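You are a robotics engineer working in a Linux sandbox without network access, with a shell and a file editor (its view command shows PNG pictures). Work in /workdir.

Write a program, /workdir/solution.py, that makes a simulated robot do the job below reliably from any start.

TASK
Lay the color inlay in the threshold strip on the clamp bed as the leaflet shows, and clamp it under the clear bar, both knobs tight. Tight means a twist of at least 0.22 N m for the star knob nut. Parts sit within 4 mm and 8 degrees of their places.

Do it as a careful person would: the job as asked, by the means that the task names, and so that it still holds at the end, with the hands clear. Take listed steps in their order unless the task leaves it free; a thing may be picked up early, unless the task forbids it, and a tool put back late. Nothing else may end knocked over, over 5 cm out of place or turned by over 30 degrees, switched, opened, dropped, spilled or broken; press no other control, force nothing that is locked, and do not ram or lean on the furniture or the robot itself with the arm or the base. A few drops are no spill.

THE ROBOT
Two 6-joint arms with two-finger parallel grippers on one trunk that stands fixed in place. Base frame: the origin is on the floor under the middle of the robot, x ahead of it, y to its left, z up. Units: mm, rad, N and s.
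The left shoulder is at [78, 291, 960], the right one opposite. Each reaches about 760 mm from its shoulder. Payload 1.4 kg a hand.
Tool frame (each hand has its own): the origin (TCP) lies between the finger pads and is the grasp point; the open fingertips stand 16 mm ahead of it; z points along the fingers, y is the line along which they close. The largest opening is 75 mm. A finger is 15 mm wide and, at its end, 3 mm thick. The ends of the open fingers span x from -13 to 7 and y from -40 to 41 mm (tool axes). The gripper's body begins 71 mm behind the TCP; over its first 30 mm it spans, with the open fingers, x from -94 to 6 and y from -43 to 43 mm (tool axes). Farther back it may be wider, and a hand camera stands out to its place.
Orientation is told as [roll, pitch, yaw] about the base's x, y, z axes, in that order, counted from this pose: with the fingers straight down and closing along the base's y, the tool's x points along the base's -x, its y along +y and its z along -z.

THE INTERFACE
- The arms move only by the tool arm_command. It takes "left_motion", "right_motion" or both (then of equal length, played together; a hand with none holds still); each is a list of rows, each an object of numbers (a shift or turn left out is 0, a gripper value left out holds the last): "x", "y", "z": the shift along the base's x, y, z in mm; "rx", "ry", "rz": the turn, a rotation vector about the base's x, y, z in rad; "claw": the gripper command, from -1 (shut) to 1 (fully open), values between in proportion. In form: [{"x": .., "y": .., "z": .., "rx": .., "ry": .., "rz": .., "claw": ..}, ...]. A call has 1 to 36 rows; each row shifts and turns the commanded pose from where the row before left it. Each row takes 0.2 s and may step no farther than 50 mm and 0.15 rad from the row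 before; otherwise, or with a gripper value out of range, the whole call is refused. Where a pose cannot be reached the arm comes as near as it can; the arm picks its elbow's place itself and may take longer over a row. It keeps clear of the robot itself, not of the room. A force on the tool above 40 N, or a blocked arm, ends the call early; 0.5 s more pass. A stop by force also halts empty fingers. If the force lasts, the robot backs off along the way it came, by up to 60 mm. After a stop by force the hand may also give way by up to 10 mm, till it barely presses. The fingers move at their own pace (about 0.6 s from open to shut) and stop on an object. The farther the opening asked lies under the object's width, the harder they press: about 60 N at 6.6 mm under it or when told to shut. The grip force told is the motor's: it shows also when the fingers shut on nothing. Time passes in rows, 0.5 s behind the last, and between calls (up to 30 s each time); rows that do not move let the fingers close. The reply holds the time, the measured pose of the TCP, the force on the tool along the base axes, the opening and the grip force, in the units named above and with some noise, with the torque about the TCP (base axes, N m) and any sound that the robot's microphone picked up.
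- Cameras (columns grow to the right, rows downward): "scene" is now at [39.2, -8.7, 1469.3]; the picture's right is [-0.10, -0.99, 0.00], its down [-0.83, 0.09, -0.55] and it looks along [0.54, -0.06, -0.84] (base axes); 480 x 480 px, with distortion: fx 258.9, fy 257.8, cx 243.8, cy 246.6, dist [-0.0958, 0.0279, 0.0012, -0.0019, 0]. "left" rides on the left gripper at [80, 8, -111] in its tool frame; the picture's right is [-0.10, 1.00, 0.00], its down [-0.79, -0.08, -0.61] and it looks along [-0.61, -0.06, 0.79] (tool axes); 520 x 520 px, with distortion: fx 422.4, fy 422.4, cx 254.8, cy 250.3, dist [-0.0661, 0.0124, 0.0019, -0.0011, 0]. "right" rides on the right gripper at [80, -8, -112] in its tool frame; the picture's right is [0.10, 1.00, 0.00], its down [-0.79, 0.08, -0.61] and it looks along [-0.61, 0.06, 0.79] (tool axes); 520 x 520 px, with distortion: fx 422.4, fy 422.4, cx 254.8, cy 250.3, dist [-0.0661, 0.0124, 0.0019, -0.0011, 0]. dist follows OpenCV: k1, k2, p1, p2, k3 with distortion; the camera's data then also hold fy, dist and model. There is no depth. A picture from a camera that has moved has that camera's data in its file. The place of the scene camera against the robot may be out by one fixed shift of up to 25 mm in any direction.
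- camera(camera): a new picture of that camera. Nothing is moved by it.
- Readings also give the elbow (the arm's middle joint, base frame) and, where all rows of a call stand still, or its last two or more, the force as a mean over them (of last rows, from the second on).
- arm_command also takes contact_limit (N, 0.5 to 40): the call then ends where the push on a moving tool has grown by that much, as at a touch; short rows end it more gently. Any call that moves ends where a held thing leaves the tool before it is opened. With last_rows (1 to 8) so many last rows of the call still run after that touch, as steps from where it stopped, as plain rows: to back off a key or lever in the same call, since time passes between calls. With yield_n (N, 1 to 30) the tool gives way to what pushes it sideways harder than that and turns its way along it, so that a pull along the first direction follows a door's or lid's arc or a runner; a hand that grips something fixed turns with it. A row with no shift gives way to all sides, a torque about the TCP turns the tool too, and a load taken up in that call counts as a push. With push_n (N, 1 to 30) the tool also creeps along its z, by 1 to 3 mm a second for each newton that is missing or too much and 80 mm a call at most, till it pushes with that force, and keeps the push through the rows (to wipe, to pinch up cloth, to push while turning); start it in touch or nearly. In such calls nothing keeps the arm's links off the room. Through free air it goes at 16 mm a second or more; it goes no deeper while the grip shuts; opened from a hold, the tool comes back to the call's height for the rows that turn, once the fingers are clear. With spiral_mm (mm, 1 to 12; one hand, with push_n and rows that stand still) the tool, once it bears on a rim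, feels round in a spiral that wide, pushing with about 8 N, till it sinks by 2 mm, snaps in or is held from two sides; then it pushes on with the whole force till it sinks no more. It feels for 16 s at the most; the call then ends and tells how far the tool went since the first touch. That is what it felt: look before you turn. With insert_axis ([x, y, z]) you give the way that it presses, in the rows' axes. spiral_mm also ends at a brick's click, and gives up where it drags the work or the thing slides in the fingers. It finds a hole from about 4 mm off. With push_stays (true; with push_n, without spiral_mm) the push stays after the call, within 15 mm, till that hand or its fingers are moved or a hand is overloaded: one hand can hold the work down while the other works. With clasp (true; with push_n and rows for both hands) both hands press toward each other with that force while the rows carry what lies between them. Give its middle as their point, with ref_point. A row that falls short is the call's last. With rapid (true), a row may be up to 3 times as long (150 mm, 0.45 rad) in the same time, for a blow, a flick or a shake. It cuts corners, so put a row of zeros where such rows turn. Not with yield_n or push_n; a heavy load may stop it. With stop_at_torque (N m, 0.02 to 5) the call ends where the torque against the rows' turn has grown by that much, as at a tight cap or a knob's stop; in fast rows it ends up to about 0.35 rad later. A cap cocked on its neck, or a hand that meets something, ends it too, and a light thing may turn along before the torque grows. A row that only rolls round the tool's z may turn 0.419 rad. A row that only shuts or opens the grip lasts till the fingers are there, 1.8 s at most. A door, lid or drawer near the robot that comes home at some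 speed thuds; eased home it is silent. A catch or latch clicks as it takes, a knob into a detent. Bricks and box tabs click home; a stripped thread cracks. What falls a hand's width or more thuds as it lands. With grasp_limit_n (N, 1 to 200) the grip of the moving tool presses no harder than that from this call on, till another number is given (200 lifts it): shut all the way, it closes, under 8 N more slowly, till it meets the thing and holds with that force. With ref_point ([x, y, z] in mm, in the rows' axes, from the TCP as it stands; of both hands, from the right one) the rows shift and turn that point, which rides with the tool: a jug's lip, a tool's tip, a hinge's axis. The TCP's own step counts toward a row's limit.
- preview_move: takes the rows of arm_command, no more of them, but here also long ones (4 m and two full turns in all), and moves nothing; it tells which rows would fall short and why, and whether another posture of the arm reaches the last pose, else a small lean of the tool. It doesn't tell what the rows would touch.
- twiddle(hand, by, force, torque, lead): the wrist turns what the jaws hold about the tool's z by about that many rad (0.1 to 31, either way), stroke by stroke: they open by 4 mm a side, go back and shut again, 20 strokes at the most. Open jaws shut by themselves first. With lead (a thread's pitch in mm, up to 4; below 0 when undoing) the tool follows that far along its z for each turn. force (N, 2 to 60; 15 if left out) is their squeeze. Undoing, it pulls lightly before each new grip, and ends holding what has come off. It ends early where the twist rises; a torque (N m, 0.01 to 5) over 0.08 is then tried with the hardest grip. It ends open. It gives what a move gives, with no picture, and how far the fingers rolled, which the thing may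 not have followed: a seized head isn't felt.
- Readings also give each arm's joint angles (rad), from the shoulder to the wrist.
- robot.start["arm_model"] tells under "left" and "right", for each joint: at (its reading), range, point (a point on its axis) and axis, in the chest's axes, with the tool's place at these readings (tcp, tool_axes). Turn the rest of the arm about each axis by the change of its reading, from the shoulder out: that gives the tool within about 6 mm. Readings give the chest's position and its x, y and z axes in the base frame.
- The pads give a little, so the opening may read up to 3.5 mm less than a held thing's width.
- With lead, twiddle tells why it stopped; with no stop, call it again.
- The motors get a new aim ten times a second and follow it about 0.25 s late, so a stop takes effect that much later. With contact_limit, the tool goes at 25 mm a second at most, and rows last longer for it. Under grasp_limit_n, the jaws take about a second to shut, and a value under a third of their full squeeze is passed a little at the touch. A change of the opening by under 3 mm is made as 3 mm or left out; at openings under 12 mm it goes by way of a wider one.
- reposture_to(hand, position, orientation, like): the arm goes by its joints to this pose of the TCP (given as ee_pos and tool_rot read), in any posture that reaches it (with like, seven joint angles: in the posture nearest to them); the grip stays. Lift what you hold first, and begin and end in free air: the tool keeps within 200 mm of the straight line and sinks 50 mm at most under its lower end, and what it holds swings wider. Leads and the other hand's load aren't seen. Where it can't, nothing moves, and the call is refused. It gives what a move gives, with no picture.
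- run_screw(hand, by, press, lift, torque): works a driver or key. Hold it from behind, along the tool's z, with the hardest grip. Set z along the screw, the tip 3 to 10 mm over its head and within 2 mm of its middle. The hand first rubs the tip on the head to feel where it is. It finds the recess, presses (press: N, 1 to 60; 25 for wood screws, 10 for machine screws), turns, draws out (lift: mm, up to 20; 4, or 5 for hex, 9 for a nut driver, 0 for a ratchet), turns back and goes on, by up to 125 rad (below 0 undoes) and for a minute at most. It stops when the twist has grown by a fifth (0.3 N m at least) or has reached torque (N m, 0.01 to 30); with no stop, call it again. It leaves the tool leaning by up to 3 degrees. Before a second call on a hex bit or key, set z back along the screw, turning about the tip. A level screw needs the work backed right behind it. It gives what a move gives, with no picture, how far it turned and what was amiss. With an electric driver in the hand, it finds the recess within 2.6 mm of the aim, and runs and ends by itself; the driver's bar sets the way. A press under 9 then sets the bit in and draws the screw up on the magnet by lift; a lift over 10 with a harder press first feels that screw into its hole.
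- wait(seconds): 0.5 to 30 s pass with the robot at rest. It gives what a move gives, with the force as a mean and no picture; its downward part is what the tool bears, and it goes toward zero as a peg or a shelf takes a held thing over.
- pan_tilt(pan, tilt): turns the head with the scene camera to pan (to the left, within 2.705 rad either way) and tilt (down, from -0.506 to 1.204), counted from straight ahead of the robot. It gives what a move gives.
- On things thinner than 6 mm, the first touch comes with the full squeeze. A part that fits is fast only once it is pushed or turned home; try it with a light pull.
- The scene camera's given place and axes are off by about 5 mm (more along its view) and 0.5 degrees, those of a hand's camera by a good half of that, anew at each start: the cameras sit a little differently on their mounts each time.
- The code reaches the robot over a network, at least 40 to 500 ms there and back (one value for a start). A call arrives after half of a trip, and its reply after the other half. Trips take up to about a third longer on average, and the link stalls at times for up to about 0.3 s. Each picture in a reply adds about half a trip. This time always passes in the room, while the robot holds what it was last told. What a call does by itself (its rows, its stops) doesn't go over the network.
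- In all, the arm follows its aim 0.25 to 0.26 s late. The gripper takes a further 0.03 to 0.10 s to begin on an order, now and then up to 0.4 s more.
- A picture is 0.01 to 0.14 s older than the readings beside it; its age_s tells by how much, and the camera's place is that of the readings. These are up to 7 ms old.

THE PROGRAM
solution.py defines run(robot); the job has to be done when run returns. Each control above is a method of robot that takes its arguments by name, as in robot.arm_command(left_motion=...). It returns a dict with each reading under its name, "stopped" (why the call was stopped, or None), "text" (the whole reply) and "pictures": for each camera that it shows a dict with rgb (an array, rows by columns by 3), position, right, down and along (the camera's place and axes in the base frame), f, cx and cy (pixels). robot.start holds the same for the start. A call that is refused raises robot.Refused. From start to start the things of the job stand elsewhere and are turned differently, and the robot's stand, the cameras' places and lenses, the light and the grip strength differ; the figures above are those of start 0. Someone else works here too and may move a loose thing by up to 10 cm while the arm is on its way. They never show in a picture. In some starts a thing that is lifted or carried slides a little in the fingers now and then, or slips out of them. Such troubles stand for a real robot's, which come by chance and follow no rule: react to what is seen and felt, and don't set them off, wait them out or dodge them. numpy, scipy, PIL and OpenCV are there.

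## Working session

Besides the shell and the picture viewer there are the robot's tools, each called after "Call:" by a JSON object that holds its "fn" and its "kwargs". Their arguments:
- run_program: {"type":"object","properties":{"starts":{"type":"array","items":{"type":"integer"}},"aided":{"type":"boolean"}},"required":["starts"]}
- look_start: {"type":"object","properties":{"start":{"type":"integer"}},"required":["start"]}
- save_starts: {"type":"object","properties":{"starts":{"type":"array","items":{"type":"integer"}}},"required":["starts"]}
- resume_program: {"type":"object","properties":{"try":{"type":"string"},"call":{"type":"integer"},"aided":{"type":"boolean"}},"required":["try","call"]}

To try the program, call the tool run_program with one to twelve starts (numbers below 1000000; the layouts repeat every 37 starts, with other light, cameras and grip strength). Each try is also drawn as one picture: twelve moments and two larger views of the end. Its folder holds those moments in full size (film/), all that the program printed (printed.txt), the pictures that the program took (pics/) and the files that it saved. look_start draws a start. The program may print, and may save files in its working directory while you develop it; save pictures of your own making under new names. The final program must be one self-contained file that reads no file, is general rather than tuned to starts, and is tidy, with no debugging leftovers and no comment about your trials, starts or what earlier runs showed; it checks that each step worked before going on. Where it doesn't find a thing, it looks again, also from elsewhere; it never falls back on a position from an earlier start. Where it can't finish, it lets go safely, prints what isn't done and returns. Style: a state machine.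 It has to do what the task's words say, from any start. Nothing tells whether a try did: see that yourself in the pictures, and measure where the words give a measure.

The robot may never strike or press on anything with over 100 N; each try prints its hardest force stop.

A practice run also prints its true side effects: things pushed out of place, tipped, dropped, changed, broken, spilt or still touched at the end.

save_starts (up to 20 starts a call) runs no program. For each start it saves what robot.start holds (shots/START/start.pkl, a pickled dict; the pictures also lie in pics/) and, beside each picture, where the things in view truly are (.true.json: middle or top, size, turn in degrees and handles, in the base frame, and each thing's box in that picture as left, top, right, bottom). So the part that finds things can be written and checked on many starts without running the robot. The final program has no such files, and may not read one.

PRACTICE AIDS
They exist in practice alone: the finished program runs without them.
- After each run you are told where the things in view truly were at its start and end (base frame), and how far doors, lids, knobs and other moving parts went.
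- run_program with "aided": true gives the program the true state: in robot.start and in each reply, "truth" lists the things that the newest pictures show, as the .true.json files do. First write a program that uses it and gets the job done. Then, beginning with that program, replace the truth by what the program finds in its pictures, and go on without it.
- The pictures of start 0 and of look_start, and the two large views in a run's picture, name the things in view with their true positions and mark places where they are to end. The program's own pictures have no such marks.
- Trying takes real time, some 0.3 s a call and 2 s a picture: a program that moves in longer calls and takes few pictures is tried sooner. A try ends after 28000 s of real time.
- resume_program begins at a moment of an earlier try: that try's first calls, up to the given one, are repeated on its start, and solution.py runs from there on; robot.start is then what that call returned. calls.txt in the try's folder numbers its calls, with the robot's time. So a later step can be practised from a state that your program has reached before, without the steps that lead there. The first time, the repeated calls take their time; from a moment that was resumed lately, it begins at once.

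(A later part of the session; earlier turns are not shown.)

```bash
cd /workdir && cat src/90_job.py src/85_screw.py
```

```text
# ----------------------------------------------------------------- the state machine

State = enum.Enum("State", "SURVEY CHOOSE SPREAD INSPECT FIND FETCH TAKE SHIFT LAY CHECK TIGHTEN RECOVER RETIRE DONE")
Step = collections.namedtuple("Step", "kind place")
STEPS = [Step(STRIP, 0), *(Step(piece, place) for piece in PIECES for place in (0, 1)),
         Step(BAR, 0), Step(KNOB, 0), Step(KNOB, 1)]
MOST_SETBACKS, MOST_GRIPS, MOST_TOWS, EASY = 8, 14, 8, 3.2


class Job:
    """Goes through the leaflet's steps; each state does its part and names the state to follow."""

    def __init__(self, robot):
        self.robot = robot
        self.bench = Bench(robot)
        self.worker = Worker(self.bench)
        self.done, self.surveyed, self.crowded, self.inspected, self.tight = {}, False, True, False, False
        self.step = self.thing = self.planner = self.arm = self.trouble = None
        self.setbacks, self.grips, self.tows = collections.Counter(), collections.Counter(), 0

    def run(self, state=State.SURVEY):
        while state is not State.DONE:
            snapshot(self, state)  #dbg
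            log("STATE", state.name, self.step and (self.step.kind.name, self.step.place), CALLS())  #dbg
            try:
                state = getattr(self, state.name.lower())()
            except (Setback, self.robot.Refused, ValueError, IndexError, TypeError, RuntimeError) as trouble:
                self.trouble = trouble
                isinstance(trouble, Setback) or log("CRASH", __import__("traceback").format_exc())  #dbg
                log("SETBACK", trouble)  #dbg
                state = State.DONE if state is State.RETIRE else State.RECOVER
        left = [f"laying a {step.kind.name}" for step in STEPS if step not in self.done]
        left += ["tightening the knobs"] * (not self.tight)
        print(f"Not done: {', '.join(left)} ({self.trouble})." if left else "The inlay is laid and clamped.")

    def survey(self):
        self.bench.survey()
        self.surveyed = True
        return State.CHOOSE

    def choose(self):
        """Takes up the first step that is not done, with the loose thing nearest to its place."""
        self.done = {step: thing for step, thing in self.done.items() if thing.laid}
        step = next((step for step in STEPS if step not in self.done), None)
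        if step is None:
            self.step = None
            return State.TIGHTEN
        if step.kind is BAR and not self.inspected:
            return State.SPREAD if self.crowded else State.INSPECT
        goal = self.worker.place_of(*step)

        def remoteness(thing):
            place = thing.last_place if thing.T is None else thing.middle
            return 400 if place is None else abs(place[1] - 3 * goal[1, 3])

        if step != self.step:
            self.step = step
            self.thing = min((thing for thing in self.bench.all_of(step.kind) if not thing.laid), key=remoteness)
            self.planner = Planner(self.bench, self.thing, goal)
        return State.FIND

    def spread(self):
        """The last piece but one was pushed outward to make room for the last; it is moved back toward its place."""
        self.crowded = False
        self.worker.slide_inward(self.done[Step(PIECES[-1], 0)], 2.0)
        return State.INSPECT

    def inspect(self):
        """Looks the whole inlay over before it is covered; a piece that has left its seat is to be laid again."""
        for place in (0, 1):
            pieces = [self.done[Step(kind, place)] for kind in PIECES]
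            point = np.mean([piece.middle for piece in pieces], axis=0)
            view = self.bench.look_at(self.bench.nearest_arm(point), point, 230, 0.0, 0.4)
            if view is None:
                raise Setback("the inlay cannot be looked over")
            self.worker.fit_inlay(view)
            for piece in [piece for piece in pieces if not self.worker.shows_seated(piece, view)]:
                if not self.worker.piece_is_seated(piece, view):
                    piece.forget()
        self.inspected = all(thing.laid for thing in self.done.values())
        self.step = None
        return State.CHOOSE

    def find(self):
        self.bench.search([self.thing], self.thing.last_place)
        if self.thing.T is None:
            raise Setback(f"a {self.thing.kind.name} cannot be found")
        return State.FETCH if self.thing.kind is BAR and self.thing.middle[0] > 50 else State.TAKE

    def fetch(self):
        """The bar lies behind the bed: one hand takes it there, or both bring it to the front, or it is towed first."""
        plan, clasp = self.planner.pick(), Clasp(self.bench, self.planner)
        grip_cost = plan.cost if plan else np.inf
        if min(grip_cost, clasp.cost) > EASY and self.tows < MOST_TOWS:
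            tow = Tow(self.bench, self.thing, min(grip_cost, clasp.cost) > 16)
            if tow.cost < np.inf:
                self.tows += 1
                tow.draw()
                return State.FIND
        if grip_cost <= clasp.cost + 0.5:
            return State.TAKE
        clasp.carry()
        return State.FIND

    def take(self):
        self.grips[self.step] += 1
        self.arm = self.worker.take(self.planner)
        cost = self.planner.laying(self.arm, self.arm.in_hand[None])[0][0]
        log("  laying cost", cost)  #dbg
        return State.LAY if cost < (6 if self.grips[self.step] < 3 else np.inf) else State.SHIFT

    def shift(self):
        """The grip will not do for laying the thing: it is put down where a better one can be had."""
        if self.grips[self.step] > MOST_GRIPS:
            raise Setback(f"no grip will do for laying the {self.thing.kind.name}")
        self.worker.put_aside(self.arm, self.planner)
        return State.FIND

    def lay(self):
        goal = self.planner.laying(self.arm, self.arm.in_hand[None])[1][0]
        if self.step.kind is STRIP:
            self.worker.lay_slab(self.arm, goal, 8)
        elif self.step.kind is BAR:
            self.worker.lay_slab(self.arm, goal, STUD_TOP - goal[2, 3])
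        elif self.step.kind is KNOB:
            self.worker.start_knob(self.arm, goal)
        else:
            self.worker.lay_piece(self.arm, goal)
        return State.CHECK

    def check(self):
        if self.step.kind is STRIP:
            in_place = self.worker.fit_inlay(self.bench.look(self.arm)).share > 0.7
        elif self.step.kind is BAR:
            in_place = self.worker.bar_is_seated(self.thing)
        elif self.step.kind is KNOB:
            in_place = self.worker.knob_is_on(self.bench.look(self.arm), self.thing)
        else:
            self.thing.seat, self.thing.laid = self.step.kind.seats[self.step.place], True
            self.thing.T, view = self.worker.place_of(*self.step), self.bench.look(self.arm)
            self.worker.fit_inlay(view)
            in_place = self.worker.piece_is_seated(self.thing, view)
        if not in_place:
            if self.step.kind is not BAR:
                self.thing.forget()
            raise Setback(f"the {self.thing.kind.name} does not lie in its place")
        self.thing.laid, self.done[self.step] = True, self.thing
        return State.CHOOSE

    def tighten(self):
        """Takes the knobs in turn. The first to bear levers the bar up against the other, so it is eased again."""
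        left, right = (Screw(self.bench, self.done[Step(KNOB, place)]) for place in (0, 1))
        if left.level > Screw.NEARLY_DOWN:
            left.turn_down(Screw.NEARLY_DOWN, Screw.SNUG)
        for screw, torque, back in ((right, Screw.SNUG, STROKE), (left, Screw.FIRM, 0), (right, Screw.FIRM, 0),
                                    (left, Screw.FIRM, 0)):
            if not screw.turn_down(Screw.LOWEST, torque, back):
                screw.knob.laid = False
                raise Setback("a knob turns without getting tight")
        self.tight = True
        return State.RETIRE

    def recover(self):
        """Empties the hands and has another go at the step, unless it has failed too often."""
        self.setbacks[self.step] += 1
        if self.setbacks[self.step] > MOST_SETBACKS + 2:
            return State.RETIRE
        for arm in self.bench.arms if self.surveyed else ():
            self.worker.back_off(arm)
            if arm.held:
                self.worker.put_aside(arm, self.planner)
        if self.setbacks[self.step] > MOST_SETBACKS:
            return State.RETIRE
        return State.CHOOSE if self.surveyed else State.SURVEY

    def retire(self):
        for arm in self.bench.arms:
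            self.bench.park(arm)
        return State.DONE


def run(robot):
    Job(robot).run()


class Screw:
    """A knob on its stud, turned stroke by stroke by the hand that reaches round it best."""

    OPENING, GRIP = 52.0, 45
    SNUG, FIRM = 0.22, 0.5
    NEARLY_DOWN, ALL_BUT_DOWN, LOWEST = STUD_TOP - 4.8, STUD_TOP - 6.0, STUD_TOP - 11.0

    def __init__(self, bench, knob):
        self.bench, self.knob = bench, knob
        yaws, ways = degrees(0, 350, 10), []
        for arm in bench.arms:
            poses = np.swapaxes([self.hand(yaws, lean) for lean in range(len(LEANS))], 0, 1)
            cost = np.maximum(posture_cost(arm, poses), posture_cost(arm, shifted(poses, HOVER * UP)))
            cost += room_cost(clearance(poses, hand_points(arm, self.OPENING), bench.obstacles([knob])), 3)
            for steps, slowness in ((14, 0.0), (8, 1.5)):
                worst, swing = worst_within(cost, steps) + slowness, steps * yaws[1] / 2
                yaw, lean = np.unravel_index(worst.argmin(), worst.shape)
                ways.append((worst.min(), arm, lean, yaws[yaw] - swing, swing))
        cost, self.arm, self.lean, self.middle, self.swing = min(ways, key=lambda way: way[0])
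        log("screw", self.arm.name, cost, np.degrees(LEANS[self.lean]), np.degrees(self.middle), np.degrees(self.swing))  #dbg
        if not np.isfinite(cost):
            raise Setback("no hand reaches round the knob")
        self.yaw = self.middle

    @property
    def level(self):
        return self.knob.T[2, 3]

    def hand(self, yaw, lean=None):
        lean = self.lean if lean is None else lean
        return pose(self.knob.T[:3, 3] + HUB_HEIGHT * UP, rot_z(yaw)) @ pose(-FINGER_ENDS[lean], attitude(0, LEANS[lean]))

    def flat(self, sense):
        """The yaw at which the pads lie on the star's flats with most room to turn, clockwise for a sense of 1."""
        first = self.middle + sense * self.swing
        return first - sense * (sense * (first - heading(self.knob.T)) % KNOB.period)

    def swing_to(self, yaw, force=(0, 0, 0)):
        self.arm.follow(self.hand(np.linspace(self.yaw, yaw, 2 + int(abs(yaw - self.yaw) / 0.125))), force, 2)
        self.yaw = yaw

    def grip(self):
        self.arm.set_opening(0, self.GRIP)
        if not 31 < self.arm.opening < 41:
            self.knob.forget()
            raise Setback("the knob is not on its stud")

    def twist(self, angle):
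        """Turns the knob clockwise by up to the angle, with a new grip if need be. Returns how far."""
        arm, sense = self.arm, np.sign(angle)
        if sense * (self.yaw - self.middle) < 0.1 - self.swing:
            arm.relax(self.OPENING)
            self.swing_to(self.flat(sense))
            arm.lag.learn(arm.aim - arm.q)
            if distance(arm.tool, self.hand(self.yaw))[0] > 2.5:
                arm.move(self.hand(self.yaw))
            self.grip()
        angle = sense * min(abs(angle), sense * (self.yaw - self.middle) + self.swing)
        self.swing_to(self.yaw - angle, -0.5 * UP)
        self.knob.T = screwed(self.knob.T, angle)
        log("  twist", self.level, np.degrees(self.yaw), show(offset(arm.tool, self.hand(self.yaw))), arm.moment[2], arm.opening)  #dbg
        return angle

    def turn_down(self, level, torque, back=0.0):
        """Turns the knob till it is down to the level or has borne the torque twice running, and then back by an angle.

        Returns whether it has borne the torque.
        """
        bench, arm, self.yaw = self.bench, self.arm, self.flat(1)
        bench.use(arm)
        bench.travel(arm, shifted(self.hand(self.yaw), HOVER * UP), self.OPENING)
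        bench.look(arm)
        arm.settle(shifted(self.hand(self.yaw), 14 * UP), 1.5)
        arm.move(self.hand(self.yaw))
        self.grip()
        borne, step = 0, 8
        while borne < 2 and self.level > level:
            self.twist(math.radians(step))
            borne = borne + 1 if arm.moment[2] > torque else 0
            step = 5 if borne else 12 if arm.moment[2] > 0.14 else 140 if self.level > self.ALL_BUT_DOWN else 30
        while back > 0.01:
            back += self.twist(-back)
        arm.relax(self.OPENING)
        arm.move(shifted(self.hand(self.yaw), 2 * HOVER * UP))
        return borne == 2
```

```bash
cd /workdir && cat src/70_plan.py src/82_clasp.py
```

```text
# ----------------------------------------------------------------- planning grips

LEANS = degrees(-54, 48, 6)
FINGER_PROFILE = np.array([(x, 0, z) for z in np.arange(FINGER_LENGTH, -20, -1.0)
                           for x in np.arange(6, np.interp(z, (-36, 12.4, 17), (-51, -7.5, -6.5)) - 0.1, -0.5)])
STROKE, HOVER = math.radians(120), 20.0
STAGE = [np.array((x, y, 0.0)) for x in (-122, -145, -98) for y in range(-180, 181, 45)]

Grips = collections.namedtuple("Grips", "T opening cost fit_to_lay swung")
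Plan = collections.namedtuple("Plan", "cost arm T opening swung")


def raised(T, height):
    """A hand's pose backed off square to its closing axis."""
    return shifted(T, height * unit(UP - T[..., :3, 1] * T[..., 2:3, 1]))


def finger_end(lean):
    """The middle of what a leaning finger covers with its last 7 mm, at the height of its lowest point."""
    points = FINGER_PROFILE @ attitude(0, lean).T
    bottom = points[:, 2].min()
    covered = points[points[:, 2] < bottom + 7, 0]
    return (covered.min() + covered.max()) / 2, 0, bottom


FINGER_ENDS = np.array([finger_end(lean) for lean in LEANS])


def posture_cost(arm, poses, margin=0.08):
    """Least for postures with the elbow bent, the wrist off its stops and a good view; infinite out of reach."""
    q, reachable = arm.model.joints(poses, margin)
    near_stop = np.maximum(0.25 - np.minimum(q - JOINT_LOW, JOINT_HIGH - q), 0).sum(axis=-1)
    cost = 3 * np.maximum(1.05 - q[..., 2], 0) + 15 * np.maximum(0.85 - q[..., 2], 0) + 2 * np.maximum(q[..., 2] - 2.4, 0) + 3 * near_stop
    grazing = np.maximum(0.7 + poses[..., 2, :3] @ unit(15 * UP - arm.mount[:3, 3]), 0)
    return np.where(reachable, cost + 4 * grazing + 2 * (1 + poses[..., 2, 2]), np.inf)


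def grips(thing):
    """Hand poses that close on the thing where it lies, flush with its sides or askew, so that it swings flush."""
    kind, found = thing.kind, []
    cloud = apply(thing.T, kind.rim[::2])

    def widths(levels):
        local = apply(inverse(levels), cloud)
        return 2 * np.where(abs(local[..., 0]) < 18, abs(local[..., 1]), 0).max(axis=1)

    for jaw in kind.jaws:
        x, y, z = thing.T[:3, :3] @ jaw.axis
        flip, lean, skew, slant, shift, depth = grid((1, -1), range(len(LEANS)), np.radians(jaw.skews),
                                                     np.radians((0, 10, -10, 20, -20)), jaw.shifts, (-1.5, 0.2, 3))
        roll = flip * np.arcsin(np.clip(z, -1, 1)) + slant
        bite = jaw.half_height + depth - 17 * abs(np.sin(slant))
        keep = (abs(roll) < 0.85) & (bite > 3) & ((skew == 0) & (slant == 0) | (shift == 0) | kind.long)
        flip, lean, skew, slant, shift, depth, roll, bite = (a[keep] for a in (flip, lean, skew, slant, shift, depth, roll, bite))
        yaw = np.arctan2(-flip * x, flip * y)
        level = pose(apply(thing.T, jaw.centre + np.outer(shift, (1, 0, 0))), rot_z(yaw + skew) @ rot_x(roll))
        T = level @ pose(-FINGER_ENDS[lean] - np.outer(depth, UP), attitude(0, LEANS[lean]))
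        width = in_batches(widths, level, 500)
        cost = 3 * abs(skew) + 4 * abs(slant) + 0.3 * abs(np.minimum(bite, 9.5) - 6.25) + (not jaw.fit_to_lay)
        cost += abs(shift) / 50 + (shift / 70) ** 4
        fit_to_lay = jaw.fit_to_lay & (abs(slant) < 0.2) & ((skew == 0) | kind.long)
        swung = level @ inverse(pose(level[:, :3, 3], rot_z(yaw) @ rot_x(roll - slant))) @ thing.T
        found.append((T, np.minimum(width + 12, FULL_OPENING), cost, fit_to_lay, swung))
    return Grips(*(np.concatenate(column) for column in zip(*found)))


def hand_room(arm, poses, openings, obstacles):
    """The least distance of the hand from the obstacles, for each pose and its opening."""
    room, openings = np.zeros(len(poses)), np.broadcast_to(np.ceil(np.divide(openings, 3)) * 3, len(poses))
    for opening in np.unique(openings):
        room[openings == opening] = clearance(poses[openings == opening], hand_points(arm, opening), obstacles)
    return room


def room_cost(room, least=0.8):
    return np.where(room > least, 0.5 * np.maximum(2.5 - room, 0), np.inf)


def worst_within(cost, steps):
    """For costs round a circle, along the first axis: the greatest on the way clockwise from each."""
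    return np.max([np.roll(cost, k, axis=0) for k in range(steps + 1)], axis=0)


def cheapest(cost, count):
    order = np.argsort(cost)[:count]
    return order[np.isfinite(cost[order])]


class Planner:
    """Chooses hands and grips that bring a thing to its goal, by way of the board's front if need be."""

    def __init__(self, bench, thing, goal):
        self.bench, self.thing, self.kind, self.goal = bench, thing, thing.kind, goal
        self.goals = goal @ pose(R=rot_z(np.arange(0, math.tau - 0.1, math.radians(15) if self.kind is KNOB else self.kind.period)))
        self.tried, self.onward = [], None

    def laying(self, arm, in_hand):
        """For each pose of the thing in the hand: the cost of laying it down at the goal, and which goal that is.

        A grip that is only planned has to leave some spare for how it will really turn out.
        """
        poses, spare = self.goals[:, None] @ inverse(in_hand), float(arm.held is None)
        cost = posture_cost(arm, poses, 0.04 + 0.06 * spare)
        if self.kind is KNOB:
            cost = np.minimum(worst_within(cost, 8), worst_within(cost, 5) + 2.5)
        cost[~arm.model.joints(shifted(poses, 45 * UP), 0.02 + 0.05 * spare)[1]] = np.inf
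        cost[:, abs(inverse(in_hand)[:, 0, 3]) > 100 - 8 * spare] = np.inf
        if self.kind in PIECES:
            cost[:, apply(inverse(in_hand), [HEEL])[:, 0, 2] < 7 + 3 * spare] = np.inf
        width = 2 * abs(apply(in_hand[0], self.kind.rim)[:, 1]).max() if self.kind is KNOB else 2 * self.kind.corners[:, 1].max()
        neighbours = [thing for thing in self.bench.inlaid() if thing is not self.thing and self.kind in PIECES]
        can = np.isfinite(cost)
        if can.any():
            obstacles = self.bench.obstacles([self.thing, *neighbours])
            cost[can] += room_cost(hand_room(arm, poses[can], min(width, 40 if self.kind is KNOB else 99) + 6, obstacles), spare - 1)
        if neighbours and can.any():
            bodies = [(thing.kind.solids[0], thing.T) for thing in neighbours]
            cost[can] += 0.8 * np.clip(0.5 - clearance(poses[can], finger_points(PIECE_WIDTH - 4), bodies), 0, 2.5)
            cost[can] += room_cost(hand_room(arm, poses[can], PIECE_WIDTH + 6, bodies))
        return cost.min(axis=0), self.goals[cost.argmin(axis=0)]

    def stage_places(self):
        """Free places at the board's front, and the cost of going on from each at each heading."""
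        yaws = degrees(0, 345, 15)
        poses = pose(np.array(STAGE)[:, None], rot_z(yaws))
        room = clearance(poses, self.kind.surface + 2 * UP, self.bench.bodies([self.thing]) + [(BED, np.eye(4))])
        cost = np.where(room > 14, np.maximum(45 - room, 0) / 15, np.inf)
        cost[off_board(apply(poses, self.kind.corners)).max(axis=-1) > -3] = np.inf
        if self.onward is None:
            upright = Thing(self.kind)
            upright.T = np.eye(4)
            options, self.onward = grips(upright), np.full(cost.shape, 8.0)
            use = options.fit_to_lay & (options.T[:, 2, 2] < -0.8) & (options.cost < 1.2)
            for arm in self.bench.arms:
                laying = self.laying(arm, inverse(options.T[use]) @ options.swung[use])[0] + options.cost[use]
                for k in cheapest(laying, 24):
                    self.onward = np.minimum(self.onward, laying[k] + posture_cost(arm, poses @ options.T[use][k]))
        return cost + self.onward

    def staging(self, arm, in_hand):
        """For each pose of the thing in the hand: the cost of putting it down at the front, and the hand's pose for that."""
        places = self.stage_places()
        attitudes = attitude(*grid(degrees(-180, 165, 15), degrees(-42, 42, 14), degrees(-45, 45, 15)))
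        best_cost, best_pose = np.full(len(in_hand), np.inf), np.zeros_like(in_hand)
        R = attitudes[:, None] @ in_hand[:, :3, :3]
        tip = np.arccos(np.clip(R[..., 2, 2], -1, 1))
        righting = rot_exp(unit(np.cross(R[..., 2], UP)) * np.where(tip < 0.2, tip, 0)[..., None])
        R, hand = righting @ R, righting @ attitudes[:, None]
        tip = np.where(tip < 0.2, 0, tip)
        turn = np.rint(np.degrees(np.arctan2(R[..., 1, 0] - R[..., 0, 1], R[..., 0, 0] + R[..., 1, 1])) / 15).astype(int) % 24
        grip = (R @ (inverse(in_hand)[:, :3, 3] - self.kind.middle)[..., None])[..., 0]
        grip[..., 2] -= lowest(R, self.kind.corners - self.kind.middle)
        fall = np.maximum(1.5 - grip[..., 2] - lowest(hand, finger_points(40)), 0)
        grip[..., 2] += fall
        own = 4 * tip + 6 * logistic(10 * (tip - 0.85)) + 0.3 * fall
        for place in cheapest(places.min(axis=1), 6):
            reach = posture_cost(arm, pose(STAGE[place] + 15 * UP, attitudes))
            cost = own + reach[:, None] + places[place][turn]
            for _ in range(3):
                k, n = cost.argmin(axis=0), np.arange(len(in_hand))
                poses = pose(STAGE[place] + grip[k, n], hand[k, n])
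                total = cost[k, n] - np.where(np.isfinite(cost[k, n]), reach[k], 0) + posture_cost(arm, poses)
                total += room_cost(hand_room(arm, poses, 45, self.bench.obstacles([self.thing])), 0.2)
                better = total < best_cost
                best_cost[better], best_pose[better] = total[better], poses[better]
                cost[k, n] = np.inf
        return best_cost, best_pose

    def swing_cost(self, swung):
        """A long thing that swings in the grip may brush the bed's side or the leaflet's foot, but nothing loose."""
        cost = np.where(clearance(swung, self.kind.surface, self.bench.bodies([self.thing])) > 3, 0, np.inf)
        for solid, most in ((BED_SIDES, 8), (LEAFLET, 30)):
            depth = np.maximum(-clearance(swung, self.kind.rim, [(solid, np.eye(4))]), 0)
            cost += np.where(depth < most, depth / 5, np.inf)
        return np.where(abs(swung - self.thing.T).max(axis=(1, 2)) < 0.01, 0, cost)

    def pick(self, hovering=None):
        """The best grip on the thing where it lies, or None; a hand that hovers over it is preferred."""
        options, plans, candidates = grips(self.thing), [], []
        obstacles, in_hand = self.bench.obstacles([self.thing]), inverse(options.T) @ options.swung
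        for arm in self.bench.arms:
            margin = 0.03 if arm is hovering else 0.08
            cost = options.cost + posture_cost(arm, options.T, margin)
            cost[~arm.model.joints(raised(options.T, 45), margin / 2)[1]] = np.inf
            if hovering:
                cost += np.minimum(np.linalg.norm(offset(options.T, arm.tool)[:, 3:], axis=1), 1) if arm is hovering else 1
            for tried in self.tried:
                cost += 2.0 * (np.linalg.norm(offset(options.T, tried) * (0.03, 0.03, 0.03, 1, 1, 1), axis=1) < 0.4)
            some = cheapest(cost, 700)
            if len(some):
                cost[some] += room_cost(hand_room(arm, options.T[some], options.opening[some], obstacles))
                if self.kind.long:
                    cost[some] += self.swing_cost(options.swung[some])
                some = some[cheapest(cost[some], 700)]
                candidates.append((arm, some, cost))
                direct = some[options.fit_to_lay[some]][:250]
                if len(direct):
                    total = cost[direct] + self.laying(arm, in_hand[direct])[0]
                    plans.append((total.min(), arm, direct[total.argmin()]))
        if min([plan[0] for plan in plans], default=np.inf) > 4:
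            for arm, some, cost in candidates:
                some = some[:: 1 + len(some) // 90]
                if len(some):
                    total = 2.5 + cost[some] + self.staging(arm, in_hand[some])[0]
                    plans.append((total.min(), arm, some[total.argmin()]))
        cost, arm, k = min(plans, key=lambda plan: plan[0], default=(np.inf, None, None))
        return Plan(cost, arm, options.T[k], options.opening[k], options.swung[k]) if np.isfinite(cost) else None


# ----------------------------------------------------------------- the bar behind the bed

def leftward(bar):
    """The bar's pose with its x to the left, so that its y points toward the robot."""
    return bar.T if bar.T[1, 0] > 0 else bar.T @ HALF_TURN


def find_again(bench, bar, arms):
    """Makes sure with the hands' cameras that the bar is where it was, and measures it anew."""
    T = refit_slab([bench.look(arm) for arm in arms], BAR, bar.T, bench.covers([bar]), 14, 0.45)
    bar.forget()
    if T is None:
        raise Setback("the bar is not where it was")
    bar.T = T


class Tow:
    """One stroke of shut fingers that brings the bar to where it is easier to take.

    Hooked over its far edge, they draw it near and in line with the bed. Once it is, they push it
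    by its end toward the middle between the arms. At its near end they merely swivel it, which is
    done only if it is needed to get any grip at all.
    """

    HOOK = 12.0

    def __init__(self, bench, bar, needed):
        self.bench, self.bar, self.cost, self.start = bench, bar, np.inf, leftward(bar)
        self.hooks = (-120, -90) * bool(needed) + (-45, 0, 40, 80, 120)
        yaws, rolls = degrees(-180, 165, 15), degrees(0, 70, 5)
        R = attitude(yaws[:, None], 0.0, rolls)
        for (first, last, force, extra), arm in itertools.product(self.strokes(), bench.arms):
            ends = [pose(point - FINGER_LENGTH * R[..., 2], R) for point in (first, last)]
            costs = [posture_cost(arm, poses) + 3 * rolls for poses in ends]
            for cost, poses, obstacles in zip(costs, ends, (bench.obstacles(), bench.obstacles([bar]))):
                if (can := np.isfinite(cost)).any():
                    cost[can] += room_cost(hand_room(arm, shifted(poses[can], 3 * UP), 0, obstacles))
            total = costs[0].min(axis=1) + costs[1].min(axis=1) + extra
            if total.min() < self.cost:
                yaw, self.cost, self.arm, self.force = total.argmin(), total.min(), arm, force
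                self.first, self.last = (poses[yaw, cost[yaw].argmin()] for poses, cost in zip(ends, costs))
        log("tow", self.cost, *([self.arm.name, describe(self.first), self.first[:3, 3], describe(self.last), self.last[:3, 3]] if np.isfinite(self.cost) else []))  #dbg

    def strokes(self):
        """Where the fingertips might start and end, with which force, and how much less that would be worth.

        Strokes that tip the bar over the board's edge are kept short, lest its raised end ride up on the bed.
        """
        T, (length, width, height) = self.start, BAR_SIZE
        left, right = apply(T, np.outer((1, -1), (length / 2, 0, 0)))[:, 0]
        on_table = T[2, 3] < TABLE + 2
        line = BOARD_HIGH[0] + width / 2 if on_table else np.clip(min(left, right), 80, 112)
        if max(left, right) > line + 25:
            for along in self.hooks:
                first = apply(T, (along * np.sign(left - right), -width / 2 - self.HOOK, height - 1))
                last = np.array([line + width / 2 + self.HOOK, first[1], TABLE * on_table + height - 1])
                if first[0] > BOARD_HIGH[0] + width / 2 and not on_table:
                    last[0] = max(last[0], first[0] - max(min(left, right) - 80, 20))
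                if first[0] > last[0] + 12:
                    yield first, last, -2.5 * UP, 5 * (along <= 0) + abs(along - 70) / 60
            return
        aside = np.mean([apply(arm.model.base, shoulder(arm.side))[1] for arm in self.bench.arms]) - T[1, 3]
        slides = np.sign(aside) * np.arange(10, min(abs(aside), 150), 10)
        room = clearance(T @ pose(np.outer(slides, (1, 0, 0))), BAR.surface, self.bench.bodies([self.bar])) if len(slides) else []
        for slide in slides[np.cumprod(np.greater(room, 5)) > 0][3:][::-3]:
            first = apply(T, (-np.sign(slide) * (length / 2 + 14), 0, 6))
            yield first, first + (slide + 7 * np.sign(slide)) * T[:3, 0], -0.3 * UP, -abs(slide) / 20

    def draw(self):
        bench, arm, bar = self.bench, self.arm, self.bar
        bench.use(arm)
        bench.travel(arm, raised(self.first, 60), FULL_OPENING)
        find_again(bench, bar, [arm])
        first = shifted(self.first, bar.T[:3, 3] - self.start[:3, 3])
        arm.set_opening(0, 30)
        arm.settle(shifted(first, 12 * UP), 1.5)
        arm.press(first, self.force)
        bar.forget()
        shares = np.r_[0, eased(max(8, int(distance(self.last, first)[0] / 4)))]
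        arm.follow(nudged(first, np.outer(shares, offset(self.last, first))), self.force, 2)
        log("  towed", show(offset(arm.tool, self.last)))  #dbg
        arm.move(shifted(self.last, 50 * UP), 8)


class Clasp:
    """Brings the bar to the board's front, pressed end to end between the shut fingers of both hands.

    It serves where the bar lies too far off for one hand to close across it. The hands lean out to
    get there and may come more upright on the way back, so that the bar lands on an edge and settles.
    """

    FORCE, GAP, HIGH = 7.0, 9.0, STUD_TOP + 32

    def __init__(self, bench, planner):
        self.bench, self.bar = bench, planner.thing
        self.roll = math.atan2(*leftward(self.bar)[2, 1:3])
        self.cost, options = np.inf, [self.holds_at_rest(arm) for arm in bench.arms]
        places = planner.stage_places()[:, 6] + abs(np.array(STAGE)[:, 1] - self.bar.middle[1] / 2) / 90
        for place, roll in itertools.product(cheapest(places, 7), np.minimum(self.roll + degrees(0, 36, 12), 0.85)):
            landing = pose(STAGE[place] + (6 + 15 * abs(math.sin(roll))) * UP, rot_y(roll) @ rot_z(math.pi / 2)) @ pose(-BAR.middle)
            costs = [cost + self.cost_along(arm, self.way(landing)[3:], holds, -1) for arm, (holds, cost) in zip(bench.arms, options)]
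            cost = max(cost.min() for cost in costs) + 2 * abs(roll) + places[place] - places.min()
            if cost < self.cost:
                self.cost, self.landing = cost, landing
                self.holds = [holds[cost.argmin()] for (holds, _), cost in zip(options, costs)]
        log("clasp", self.cost, *([self.landing[:3, 3], np.degrees(tilt(self.landing)), [describe(h) for h in self.holds]] if np.isfinite(self.cost) else []))  #dbg

    def way(self, landing):
        """The bar's poses: at rest, just lifted, high up, over the bed, high in front, landed."""
        start = leftward(self.bar)
        level = pose(start[:3, 3], rot_z(heading(start)) @ rot_x(self.roll))
        high, front = (shifted(T, (self.HIGH - T[2, 3]) * UP) for T in (level, landing))
        return np.array([start, shifted(start, 25 * UP), high, nudged(high, offset(front, high) / 2), front, landing])

    def cost_along(self, arm, way, holds, low):
        """For each hold: the worst posture on the way, and how cramped it is at the way's low pose."""
        poses = way[:, None] @ holds
        cost = posture_cost(arm, poses).max(axis=0)
        if (can := np.isfinite(cost)).any():
            for gap in (0, self.GAP):
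                cost[can] += room_cost(hand_room(arm, poses[low, can] @ pose((-gap, 0, 0)), 0, self.bench.obstacles([self.bar]))) / 4
        return cost

    def holds_at_rest(self, arm):
        """Poses, in the bar's frame, at which a hand lays its fingers' edges flat against its end; and their costs."""
        R = attitude(0.0, 0.0, degrees(-65, 65, 2.5))
        tips = apply(pose(R=R), finger_points(0.0))
        bottom = tips[..., 2].min(axis=1)
        touch = tips[..., 2] < bottom[:, None] + BAR_SIZE[2] - 2
        at = [BAR_SIZE[0] / 2 - tips[..., 0].min(axis=1), -(tips[..., 1] * touch).sum(axis=1) / touch.sum(axis=1), 2 - bottom]
        holds = pose(R=rot_z(math.pi * (arm.side > 0))) @ pose(np.stack(at, axis=1), R)
        return holds, self.cost_along(arm, self.way(np.eye(4))[:3], holds, 0)

    def beside(self, T, hold, height):
        return raised(T @ hold @ pose((-self.GAP, 0, 0)), height)

    def lead(self, start, end, forces=(FORCE, FORCE), gaps=(0, 0)):
        """Leads both hands with the bar from one pose to another, while their force and their gap to its ends change.

        Returns the bar's middle, and whether the hands are as far apart as the bar is long.
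        """
        shares = np.r_[0, eased(max(10, int(distance(end, start)[0] / 9)))]
        poses = nudged(start, np.outer(shares, offset(end, start)))
        force, gap = between(*np.transpose([forces, gaps]), shares).T
        parts = {}
        for arm, hold in zip(self.bench.arms, self.holds):
            inward = arm.side * poses[:, :3, 0]
            parts[arm] = arm.way_along(shifted(poses @ hold, -gap[:, None] * inward), force[:, None] * inward)
        play(parts, 2)
        left, right = (apply(arm.tool @ inverse(hold), BAR.middle) for arm, hold in zip(self.bench.arms, self.holds))
        log("  clasp", *[show(offset(arm.tool, end @ hold)) for arm, hold in zip(self.bench.arms, self.holds)])  #dbg
        return (left + right) / 2, (left - right) @ end[:3, 0] > -3 * self.FORCE

    def carry(self):
        bench, bar = self.bench, self.bar
        for arm, hold in zip(bench.arms, self.holds):
            bench.travel(arm, self.beside(leftward(bar), hold, 60), FULL_OPENING)
        find_again(bench, bar, bench.arms)
        for arm, hold in zip(bench.arms, self.holds):
            arm.set_opening(0, 30)
            arm.settle(self.beside(leftward(bar), hold, 22), 2.0)
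            arm.press(self.beside(leftward(bar), hold, 0))
        find_again(bench, bar, bench.arms)
        way = self.way(self.landing)
        bar.forget()
        self.lead(way[0], way[0], (0, self.FORCE), (self.GAP, 0))
        for start, end in zip(way, way[1:]):
            bar.last_place, held = self.lead(start, end)
            [peek(bench, arm) for arm in bench.arms[:1]]  #dbg
            if not held:
                break
        self.lead(end, end, (self.FORCE, 0), (0, self.GAP))
        for arm, hold in zip(bench.arms, self.holds):
            arm.move(self.beside(end, hold, 50), 8, FULL_OPENING)
        if not held:
            raise Setback("the bar slipped from between the hands")
```

```bash
cd /workdir && cat src/60_bench.py
```

```text
# ----------------------------------------------------------------- the bench

PARKED = np.array([-0.85, 0.08, 1.65, 1.35, math.pi / 2, -0.5])
FIRST_LOOKS = [((0, -20, 10), 430, 0, 0.3), ((0, -100, 10), 260, -1.2, 0.2), ((0, -100, 10), 250, 1.6, 0.5),
               ((-130, -40, 0), 380, 0, 0), ((130, -70, 0), 380, 0, 0.3), ((-110, -330, 0), 380, 0, 0),
               ((60, -330, 0), 380, 0, 0.1)]
SIGHT_LINE = unit([0.0, -0.28, 1.0])
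TABLE_TOP = Solid(box(3000, 3000, -100, TABLE), 1e3)
LEAFLET = Solid([(x, y, z) for x, z in ((229, -60), (290, 280), (500, 280), (500, -60)) for y in (-330, 330)], 1e3)
TUB = Solid(np.add(box(240, 200, TABLE, 70), (175, 558, 0)), 1e3)
BED_SIDES = Solid(box(96, 344, -50, 50), 1e3)
STUD_ROOM = [Solid(np.add(box(12, 12, 0, STUD_TOP), (0, y, 0)), 1e3) for y in (STUD_PLACE, -STUD_PLACE)]
FIXED = [(solid, np.eye(4)) for solid in (TABLE_TOP, LEAFLET, TUB, BOARD, BED, *STUD_ROOM)]


def finger_points(opening):
    points = []
    for z in (FINGER_LENGTH, 12, 6, 0, -7, -15, -25, -36, -47, -54, -70):
        far = np.interp(z, (-54, -47, -36, 12.4, FINGER_LENGTH), (-93, -70, -52, -7.5, -6.5))
        thick = np.interp(z, (-54, -12, 13, FINGER_LENGTH), (25, 7.6, 3.3, 2.6))
        points += [(x, y, z) for x in np.linspace(far, 6, int((6 - far) / 9) + 2) for y in (0, thick)]
    return np.vstack(both_fingers(points, opening))


def hand_points(arm, opening):
    """Points on the hand's surface, in the tool frame."""
    body = np.stack(grid(np.linspace(-94, 6, 10), np.linspace(-43, 43, 9), [-71]), axis=1)
    back = np.stack(grid([-95, -44, 7], [-43, 0, 43], [-95]), axis=1)
    wrist = np.stack(grid([-74, -44, -14], [-30, 0, 30], [-120, -145, -170, -200]), axis=1)
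    camera = apply(arm.mount, np.stack(grid([-15, 0, 15], [-15, 0, 15], [2, -25]), axis=1))
    return np.vstack([finger_points(opening), body, back, wrist, camera, between((0, 0, -119), (60, 0, -119), (0, 0.5, 1))])


def clearance(poses, points, obstacles):
    """For each pose of a cloud of points, its least distance from the obstacles."""
    placed = [(apply(T, solid.corners), solid.planes @ inverse(T), solid.fillet) for solid, T in obstacles]

    def least_gaps(some):
        cloud, least = apply(some, points), np.full(len(some), 60.0)
        low, high = cloud.min(axis=(0, 1)) - 60, cloud.max(axis=(0, 1)) + 60
        for corners, planes, fillet in placed:
            if np.all(corners.max(axis=0) > low) and np.all(corners.min(axis=0) < high):
                gaps = (planes[:, :3] @ cloud.reshape(-1, 3).T + planes[:, 3:]).max(axis=0) - fillet
                least = np.minimum(least, gaps.reshape(len(some), -1).min(axis=1))
        return least

    return in_batches(least_gaps, poses, 2 + 30000 // len(points))


def redness(colour):
    return np.log((colour[..., 0] + 4) / (colour[..., 1] + 4))


def warmth(colour):
    return np.log((colour[..., 0] + 4) / (colour[..., 2] + 4))


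class Bench:
    """The board with its bed and loose things, as far as they are known, and the arms over it."""

    def __init__(self, robot):
        self.robot = robot
        self.arms = [Arm(robot, "left"), Arm(robot, "right")]
        self.things = [Thing(kind) for kind in (STRIP, *PIECES, *PIECES, BAR, KNOB, KNOB)]
        self.bed_redness, self.light = {}, {}

    def all_of(self, kind):
        return [thing for thing in self.things if thing.kind is kind]

    def inlaid(self):
        return [thing for thing in self.things if thing.laid and thing.kind in PIECES]

    def bodies(self, without=()):
        return [(solid, thing.T) for thing in self.things for solid in thing.kind.solids
                if thing.T is not None and thing not in without]

    def obstacles(self, without=()):
        return FIXED + self.bodies(without)

    def fixture_outline(self, camera):
        least_red = self.bed_redness[camera]

        def bed(inside, outside):
            red = redness(inside)
            return logistic(15 * (red - least_red)) * logistic(20 * (red - redness(outside) - 0.12))

        def board(inside, outside):
            return logistic(25 * (warmth(inside) - warmth(outside) - 0.12)) * logistic(15 * (least_red - redness(inside)))

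        def outline(view, eye, reach):
            parts = [(BED, bed, 1.5), (BOARD, board, 3.0)]
            if reach < 5 and np.linalg.norm(eye) < 450:
                parts += [(solid, None, 1.5) for solid in PINS + STUDS]
            covers = self.covers()
            for solid, likeness, margin in parts:
                points, tangents, out = edge_points(solid, eye)
                keep = view.is_free(view.project(points))
                others = [cover for cover in covers if cover[0] is not solid and (likeness or cover[0] is not BED)]
                keep[keep] = unhidden(points[keep], eye, others, margin, margin + 2)
                yield points[keep], tangents[keep], out[keep], likeness

        return outline

    def search_bed(self, view, camera, T, doubt):
        """Finds the bed from afar as the red patch of the right shape."""
        red = redness(cv2.blur(view.image, (3, 3))) * (view.image[..., 0] > 60)
        found = []
        for least_red in (0.22, 0.28, 0.34, 0.40, 0.46, 0.52):
            for blob in blobs(view, red > least_red, 600)[:3]:
                start = T
                if camera == "scene":
                    start = pose(view.on_level([blob.middle], BOARD_HEIGHT)[0], T[:3, :3])
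                rough, cost = blob.fit(BED.corners * 1.01, start, doubt)
                if cost < 60:
                    self.bed_redness[camera] = float(np.median(red[blob.mask > 0])) - 0.13
                    fit = fit_edges([view], rough, self.fixture_outline(camera), doubt, (6, 4, 2, 2), start)
                    found.append((fit.count, self.bed_redness[camera], fit))
        if not found or max(f[0] for f in found) < 80:
            return None
        _, self.bed_redness[camera], fit = max(found, key=lambda f: f[0])
        return fit

    def find_bed(self):
        """Places the robot against the bench with the head's camera."""
        for head in (None, (0.0, 0.95), (0.35, 0.9), (-0.35, 0.9), (0.0, 0.7)):
            if head:
                self.robot.pan_tilt(pan=head[0], tilt=head[1])
            view = View(self.robot.camera(camera="scene")["pictures"]["scene"])
            record(view, "scene")  #dbg
            fit = self.search_bed(view, "scene", np.eye(4), spread(40, 40, 15, 0.012, 0.012, 0.15))
            if fit and fit.share > 0.65:
                log("bed", fit.T[:3, 3], np.degrees(heading(fit.T)), fit.share, fit.count, self.bed_redness)  #dbg
                place = pose([*fit.T[:2, 3], (fit.T[2, 3] + BOARD_HEIGHT) / 2], rot_z(heading(fit.T)))
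                for arm in self.arms:
                    arm.model = Calibration(arm.side, inverse(place))
                return
        raise Setback("the clamp bed is not in sight")

    def survey(self):
        """Teaches each arm where it truly is, and finds the loose things."""
        for arm in self.arms:
            mount, share = find_mount(arm, self.robot.start["pictures"][arm.name])
            if share > 0.4:
                arm.mount = mount
            start = arm.q
            arm.sweep(lambda shares: between(start, PARKED, shares))
        self.find_bed()
        views = []
        for arm in self.arms:
            for (x, y, z), away, yaw, slant in FIRST_LOOKS:
                view = self.look_at(arm, (x, y * arm.side, z), away, yaw * arm.side, slant)
                if view is not None:
                    self.notice(view)
                    views.append(view)
        for kind in (STRIP, BAR):
            self.all_of(kind)[0].T = match_slab([view for view in views if view.wood is not None], kind, self.covers())
        self.search(self.things, None, views, rounds=1)

    def look(self, arm):
        """A picture from the hand, its place pinned down by the bed and board where they show."""
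        view = View(self.robot.camera(camera=arm.name)["pictures"][arm.name])
        arm.model.last_miss = np.eye(4)
        hide_fingers(view, arm)
        view.T = arm.tool @ arm.mount
        self.carry(arm)
        to_origin = np.eye(6)
        to_origin[:3, 3:] = np.cross(np.eye(3), arm.tool[:3, 3])
        doubt = 2 * to_origin @ arm.model.doubt(arm.q) @ to_origin.T
        if arm.name in self.bed_redness:
            fit = self.follow_bed(view, arm.name, doubt)
        else:
            fit = self.search_bed(view, arm.name, np.eye(4), doubt)
        view.pinned = fit is not None and fit.count >= 25 and fit.share > 0.55
        before = arm.tool  #dbg
        if view.pinned:
            view.T = inverse(fit.T) @ view.T
            arm.model.learn(arm.q, view.T @ inverse(arm.mount), to_origin.T @ fit.information @ to_origin)
            self.carry(arm)
        self.weigh_light(view, arm.name)
        log("look", len(VIEWS), arm.name, fit and (round(fit.share, 2), fit.count), "at", arm.tool[:3, 3], "moved", show(offset(arm.tool, before)))  #dbg
        record(view, arm.name, arm)  #dbg
        return view

    def covers(self, without=()):
        return [(solid, np.eye(4)) for solid in (BED, *STUDS)] + self.bodies(without)

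    def in_sight(self, view, points, without=()):
        seen = view.is_free(view.project(points))
        seen[seen] = unhidden(points[seen], view.T[:3, 3], self.covers(without), 2.0, 0.0)
        return seen

    def weigh_light(self, view, camera):
        """Takes the board's wood as the picture's measure of colour, or else that of the last picture."""
        pixels = view.project(BARE_WOOD[self.in_sight(view, BARE_WOOD)])
        if len(pixels) > 25:
            wood = view.sample(pixels[None])[0]
            self.light[camera] = (np.median(hues(wood), axis=0), np.percentile(hues(wood) @ TINT, 30),
                                  0.94 * np.percentile(wood[:, 0], 95))
        view.wood, view.untinted, view.glare = self.light.get(camera, (None, 0.0, 255.0))

    def follow_bed(self, view, camera, doubt):
        """Finds the bed and the board near where the arm's model puts them."""
        point = view.on_level([(view.size[0] / 2, 150)], 0)[0]
        J = np.c_[np.eye(3), -np.cross(np.eye(3), point)]
        pixels = math.sqrt(np.trace(J @ doubt @ J.T)) * view.focal[0] / np.linalg.norm(point - view.T[:3, 3])
        fits = []
        for widen in (1, 2.5):
            reaches = narrowing(min(50, widen * max(10, 2 * pixels)))
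            fits.append(fit_edges([view], np.eye(4), self.fixture_outline(camera), doubt * widen ** 2, reaches))
            if fits[0].share > 0.85:
                break
        return fits[-1] if fits[-1].share > fits[0].share + 0.04 else fits[0]

    @staticmethod
    def carry(arm):
        if arm.held:
            arm.held.T = arm.tool @ arm.in_hand

    def moving_points(self, arm, opening=None):
        points = hand_points(arm, arm.opening if opening is None else opening)
        if arm.held:
            points = np.vstack([points, apply(arm.in_hand, arm.held.kind.surface)])
        return points

    @staticmethod
    def hull(arm, margin):
        """An obstacle round the arm, from its hand to its shoulder."""
        points = [*apply(arm.tool, hand_points(arm, arm.opening)), apply(arm.model.base, shoulder(arm.side))]
        return Solid(points, 1e3, fillet=margin), np.eye(4)

    def travel(self, arm, T, opening=None, step=42.0):
        """Goes to T through free air, by the joints, lifting the shoulder as far as things require."""
        start, end = arm.aim, arm.joints(T)
        points, obstacles = self.moving_points(arm), self.obstacles([arm.held]) + [self.hull(self.other(arm), 10)]

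        def joints(shares, lift):
            q = between(start, end + arm.lag.sag * bool(arm.held), logistic(9 * (shares - 0.5)) * 1.0225 - 0.01125 if lift else shares)
            q[:, 1] -= lift * np.sin(math.pi * shares) ** 0.7
            return q

        shares, ways = np.linspace(0, 1, 25), []
        for lift in (0, 0.06, 0.12, 0.2, 0.3, 0.45):
            room = clearance(arm.model.tool(joints(shares, lift)), points, obstacles)
            wanted = np.minimum(22, np.minimum(room[0] + 90 * shares, room[-1] + 90 * (1 - shares)) - 4)
            ways.append((min(0, (room - wanted).min()), -lift))
            if ways[-1][0] == 0:
                break
        lift = -max(ways)[1]
        arm.sweep(lambda shares: joints(np.clip(shares, 0, 1), lift), step, opening)
        self.carry(arm)

    def park(self, arm):
        if abs(arm.q - PARKED).max() > 0.1:
            self.travel(arm, arm.model.tool(PARKED))

    def use(self, arm):
        """Clears the bench of the other arm."""
        self.park(self.other(arm))

    def other(self, arm):
        return self.arms[arm is self.arms[0]]

    def vantage(self, arm, point, away, yaw=None, slant=0.0, busy=None):
        """A pose from which the hand's camera has the point in sight, clear of a busy hand; or None."""
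        yaws, leans, ranges = grid(degrees(-180, 170, 10), degrees(-45, 30, 7.5), away * np.array([1, 1.2, 1.45]))
        R = attitude(yaws, leans)
        sight = R @ arm.mount[:3, :3] @ SIGHT_LINE
        eyes = point - ranges[:, None] * sight
        poses = pose(eyes - R @ arm.mount[:3, 3], R)
        q, usable = arm.model.joints(poses)
        cost = 2 * abs(np.arccos(-sight[:, 2]) - slant) + 3 * (ranges / away - 1)
        cost += 0.25 * np.linalg.norm(q - arm.q, axis=1) if yaw is None else abs(wrap(yaws - yaw))
        points, obstacles = self.moving_points(arm), self.obstacles([arm.held])
        if busy:
            hand = apply(busy.tool, hand_points(busy, busy.opening)[len(finger_points(0)):])
            usable &= ~Solid(hand, 1e3).hides(point, eyes, 15)
            cost += 1.5 * abs(sight @ np.cross(UP, busy.tool[:3, 1]))
            obstacles.append(self.hull(busy, 45))
        for some in np.array_split(np.argsort(cost + 1e3 * ~usable)[:usable.sum()], 1 + usable.sum() // 40):
            if len(some) and len(clear := some[clearance(poses[some], points, obstacles) > 25]):
                return poses[clear[0]]
        return None

    def look_at(self, arm, point, away, yaw=None, slant=0.0):
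        T = self.vantage(arm, np.array(point, float), away, yaw, slant)
        if T is None:
            return None
        self.use(arm)
        self.travel(arm, T)
        return self.look(arm)

    def notice(self, view, wanted=None):
        """Brings the small loose parts up to date with a picture; the wanted one is measured anew."""
        if view.wood is None:
            return
        spots, eye = seeds(view), view.T[:3, 3]
        loose = [thing for thing in self.things if not thing.kind.long and not thing.laid
                 and thing not in (arm.held for arm in self.arms)]

        def shows_at(thing, colour, pixel, within):
            body = [(solid, thing.T) for solid in thing.kind.solids]
            return thing.kind.colour == colour and not unhidden(view.on_level([pixel], TABLE), eye, body, within, 0.0)[0]

        def is_known(colour, pixel):
            return any(shows_at(thing, colour, pixel, 1) for thing in self.things if thing.T is not None)

        for thing in (thing for thing in loose if thing.T is not None):
            plain = unit(eye - thing.middle)[2] > 0.6 and self.shows_whole(view, thing.kind, thing.T, [thing])
            if thing is wanted or plain and not any(shows_at(thing, *spot, 15) for spot in spots):
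                spots.append((thing.kind.colour, view.project(thing.middle + 5 * UP)))
                thing.forget()
        missing = [thing for thing in loose if thing.T is None]
        found = [self.identify(view, colour, pixel, alike) for colour, pixel in spots
                 if (alike := [thing for thing in missing if thing.kind.colour == colour]) and not is_known(colour, pixel)]
        for _, kind, T in sorted(filter(None, found), key=lambda match: -match[0]):
            middle, alike = apply(T, kind.middle), [thing for thing in missing if thing.T is None and thing.kind is kind]
            if alike and not is_known(kind.colour, view.project(middle)):
                thing = min(alike, key=lambda thing: 150 if thing.last_place is None else np.linalg.norm(thing.last_place - middle))
                thing.T = T
                log("  found", kind.name, _, thing.middle, np.degrees(heading(T)), np.degrees(tilt(T)))  #dbg

    def identify(self, view, colour, pixel, missing):
        """The worth, kind and pose of what shows at the pixel, or None. Only a thing that has been moved can be on the bed."""
        found = []
        by_bed = clearance(pose(view.on_level([pixel], 25)[0]), np.zeros((1, 3)), [(BED, np.eye(4))]) < 20
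        for kind in (kind for kind in (*PIECES, KNOB) if kind.colour == colour):
            if self.in_sight(view, view.on_level([pixel], 6))[0]:
                worth, share, T = match(view, kind, pixel)
                found.append((worth, kind, T, worth > 5 and share > 0.62 and self.shows_whole(view, kind, T)))
            if by_bed and any(thing.last_place is not None for thing in missing):
                relief = Relief([(BED, np.eye(4)), *self.bodies([thing for thing in self.things if not thing.laid])])
                worth, share, T = match_perched(view, kind, pixel, relief, self.covers())
                found.append((worth, kind, T, worth > 10 and share > 0.76 and self.shows_whole(view, kind, T, self.things)))
        *best, sure = max(found, key=lambda match: match[0], default=[False])
        return best if sure else None

    def shows_whole(self, view, kind, T, without=()):
        near = np.linalg.norm(T[:3, 3] - view.T[:3, 3]) < 500
        return near and self.in_sight(view, apply(T, kind.surface), without).mean() > 0.9

    def search(self, things, near=None, views=(), rounds=3):
        """Looks over the bench, outward from near and from ever other sides, till the things are found."""
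        views = list(views)
        xs, ys = grid(np.arange(-200, 221, 30), np.arange(-480, 481, 30))
        cells = np.c_[xs, ys, 0 * xs + 3.0]
        left_out = [(TUB, np.eye(4))] + [(BED, np.eye(4))] * (near is None)
        cells = cells[clearance(pose(cells), np.zeros((1, 3)), left_out) > 12]
        surround = np.array([(0, 0, 0), (22, 0, 0), (-22, 0, 0), (0, 22, 0), (0, -22, 0)])
        order = np.hypot(*((cells - (near if near is not None else (-20, 0, 0)))[:, :2] * (1, 0.6)).T)
        for away, slant, turn in ((400, 0.15, 0.0), (300, 0.45, 0.9), (260, 0.2, -0.9))[:rounds]:
            unseen, counted = np.ones(len(cells), bool), len(views) if turn else 0
            while True:
                for view in views[counted:]:
                    free = view.is_free(view.project(cells[:, None] + surround)).all(axis=1)
                    unseen &= ~(free & (np.linalg.norm(cells - view.T[:3, 3], axis=1) < 1.2 * away))
                if len(views) > counted:
                    for thing in things:
                        if thing.T is None and thing.kind.long:
                            thing.T = match_slab([v for v in views[-8:] if v.wood is not None], thing.kind, self.covers())
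                counted = len(views)
                if all(thing.T is not None for thing in things):
                    return
                if not unseen.any():
                    break
                first = np.argmin(order + 1e4 * ~unseen)
                group = unseen & (np.linalg.norm(cells - cells[first], axis=1) < 0.3 * away)
                unseen[first] = False
                point = cells[group].mean(axis=0)
                arm = self.nearest_arm(point)
                view = self.look_at(arm, point, away, turn * arm.side, slant)
                if view is not None:
                    self.notice(view)
                    views.append(view)

    def nearest_arm(self, point):
        return min(self.arms, key=lambda arm: np.linalg.norm(apply(arm.model.base, shoulder(arm.side)) - point))
```

```bash
cd /workdir && for s in 0 2 4 6 7 8 9 10 12 13 14 16; do echo "== $s"; grep -E "SETBACK|CRASH" runs/037_start$s/dbg.txt | uniq -c | cut -c1-160; grep STATE runs/037_start$s/dbg.txt | tail -1; done
```

```text
== 0
      1 SETBACK the grip on the black piece missed
      1 SETBACK a move was stopped in row 18 (left hand): the held thing left the tool; the commanded pose is now the measured one
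      1 SETBACK a move was stopped in row 6 (right hand): the held thing left the tool; the commanded pose is now the measured one
      1 SETBACK the bar does not lie in its place
      1 SETBACK a move was stopped in row 3 (right hand): the held thing left the tool; the commanded pose is now the measured one
      7 SETBACK no grip on the bar is in reach
STATE RETIRE ('bar', 0) call 762 t=1686 cpu=123 rss=1205
== 2
      1 SETBACK the grip on the pink piece missed
      1 SETBACK the pink piece is not where it was
STATE RETIRE None call 1135 t=2516 cpu=134 rss=1320
== 4
      1 SETBACK the black piece is not where it was
      1 SETBACK the pink piece is not where it was
      2 SETBACK the bar is not where it was
      7 SETBACK a bar cannot be found
STATE RETIRE ('bar', 0) call 1860 t=3949 cpu=377 rss=1192
== 6
      1 SETBACK the black piece does not sit in the hand as it should
      1 SETBACK a move was stopped in row 4 (left hand): the held thing left the tool; the commanded pose is now the measured one
      1 SETBACK the blue piece is not where it was
      1 SETBACK the grip on the blue piece missed
STATE RETIRE None call 1264 t=2622 cpu=118 rss=1197
== 7
      6 SETBACK the bar is not where it was
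STATE RETIRE None call 1196 t=2449 cpu=119 rss=1200
== 8
      3 SETBACK the left arm does not reach there
      1 SETBACK the right arm does not reach there
STATE RETIRE None call 1024 t=2146 cpu=125 rss=1166
== 9
     11 SETBACK the right arm does not reach there
STATE RETIRE ('brown piece', 0) call 434 t=871 cpu=50 rss=1191
== 10
      1 SETBACK the green piece does not lie in its place
      2 SETBACK the left arm does not reach there
STATE RETIRE None call 1352 t=2769 cpu=158 rss=1228
== 12
      1 SETBACK the knob is not on its stud
      9 SETBACK the knob is not where it was
STATE RETIRE ('knob', 1) call 1165 t=2729 cpu=427 rss=1168
== 13
      1 SETBACK the bar does not go down in its place
STATE RETIRE None call 926 t=2044 cpu=98 rss=1169
== 14
      3 SETBACK the bar does not lie in its place
      1 SETBACK the bar does not go down in its place
      2 SETBACK a move was cut short
      1 SETBACK the bar is not where it was
      2 SETBACK no grip on the bar is in reach
STATE RETIRE ('bar', 0) call 711 t=1431 cpu=106 rss=849
== 16
     11 SETBACK the left arm does not reach there
STATE RETIRE ('knob', 0) call 639 t=1446 cpu=84 rss=1206
```

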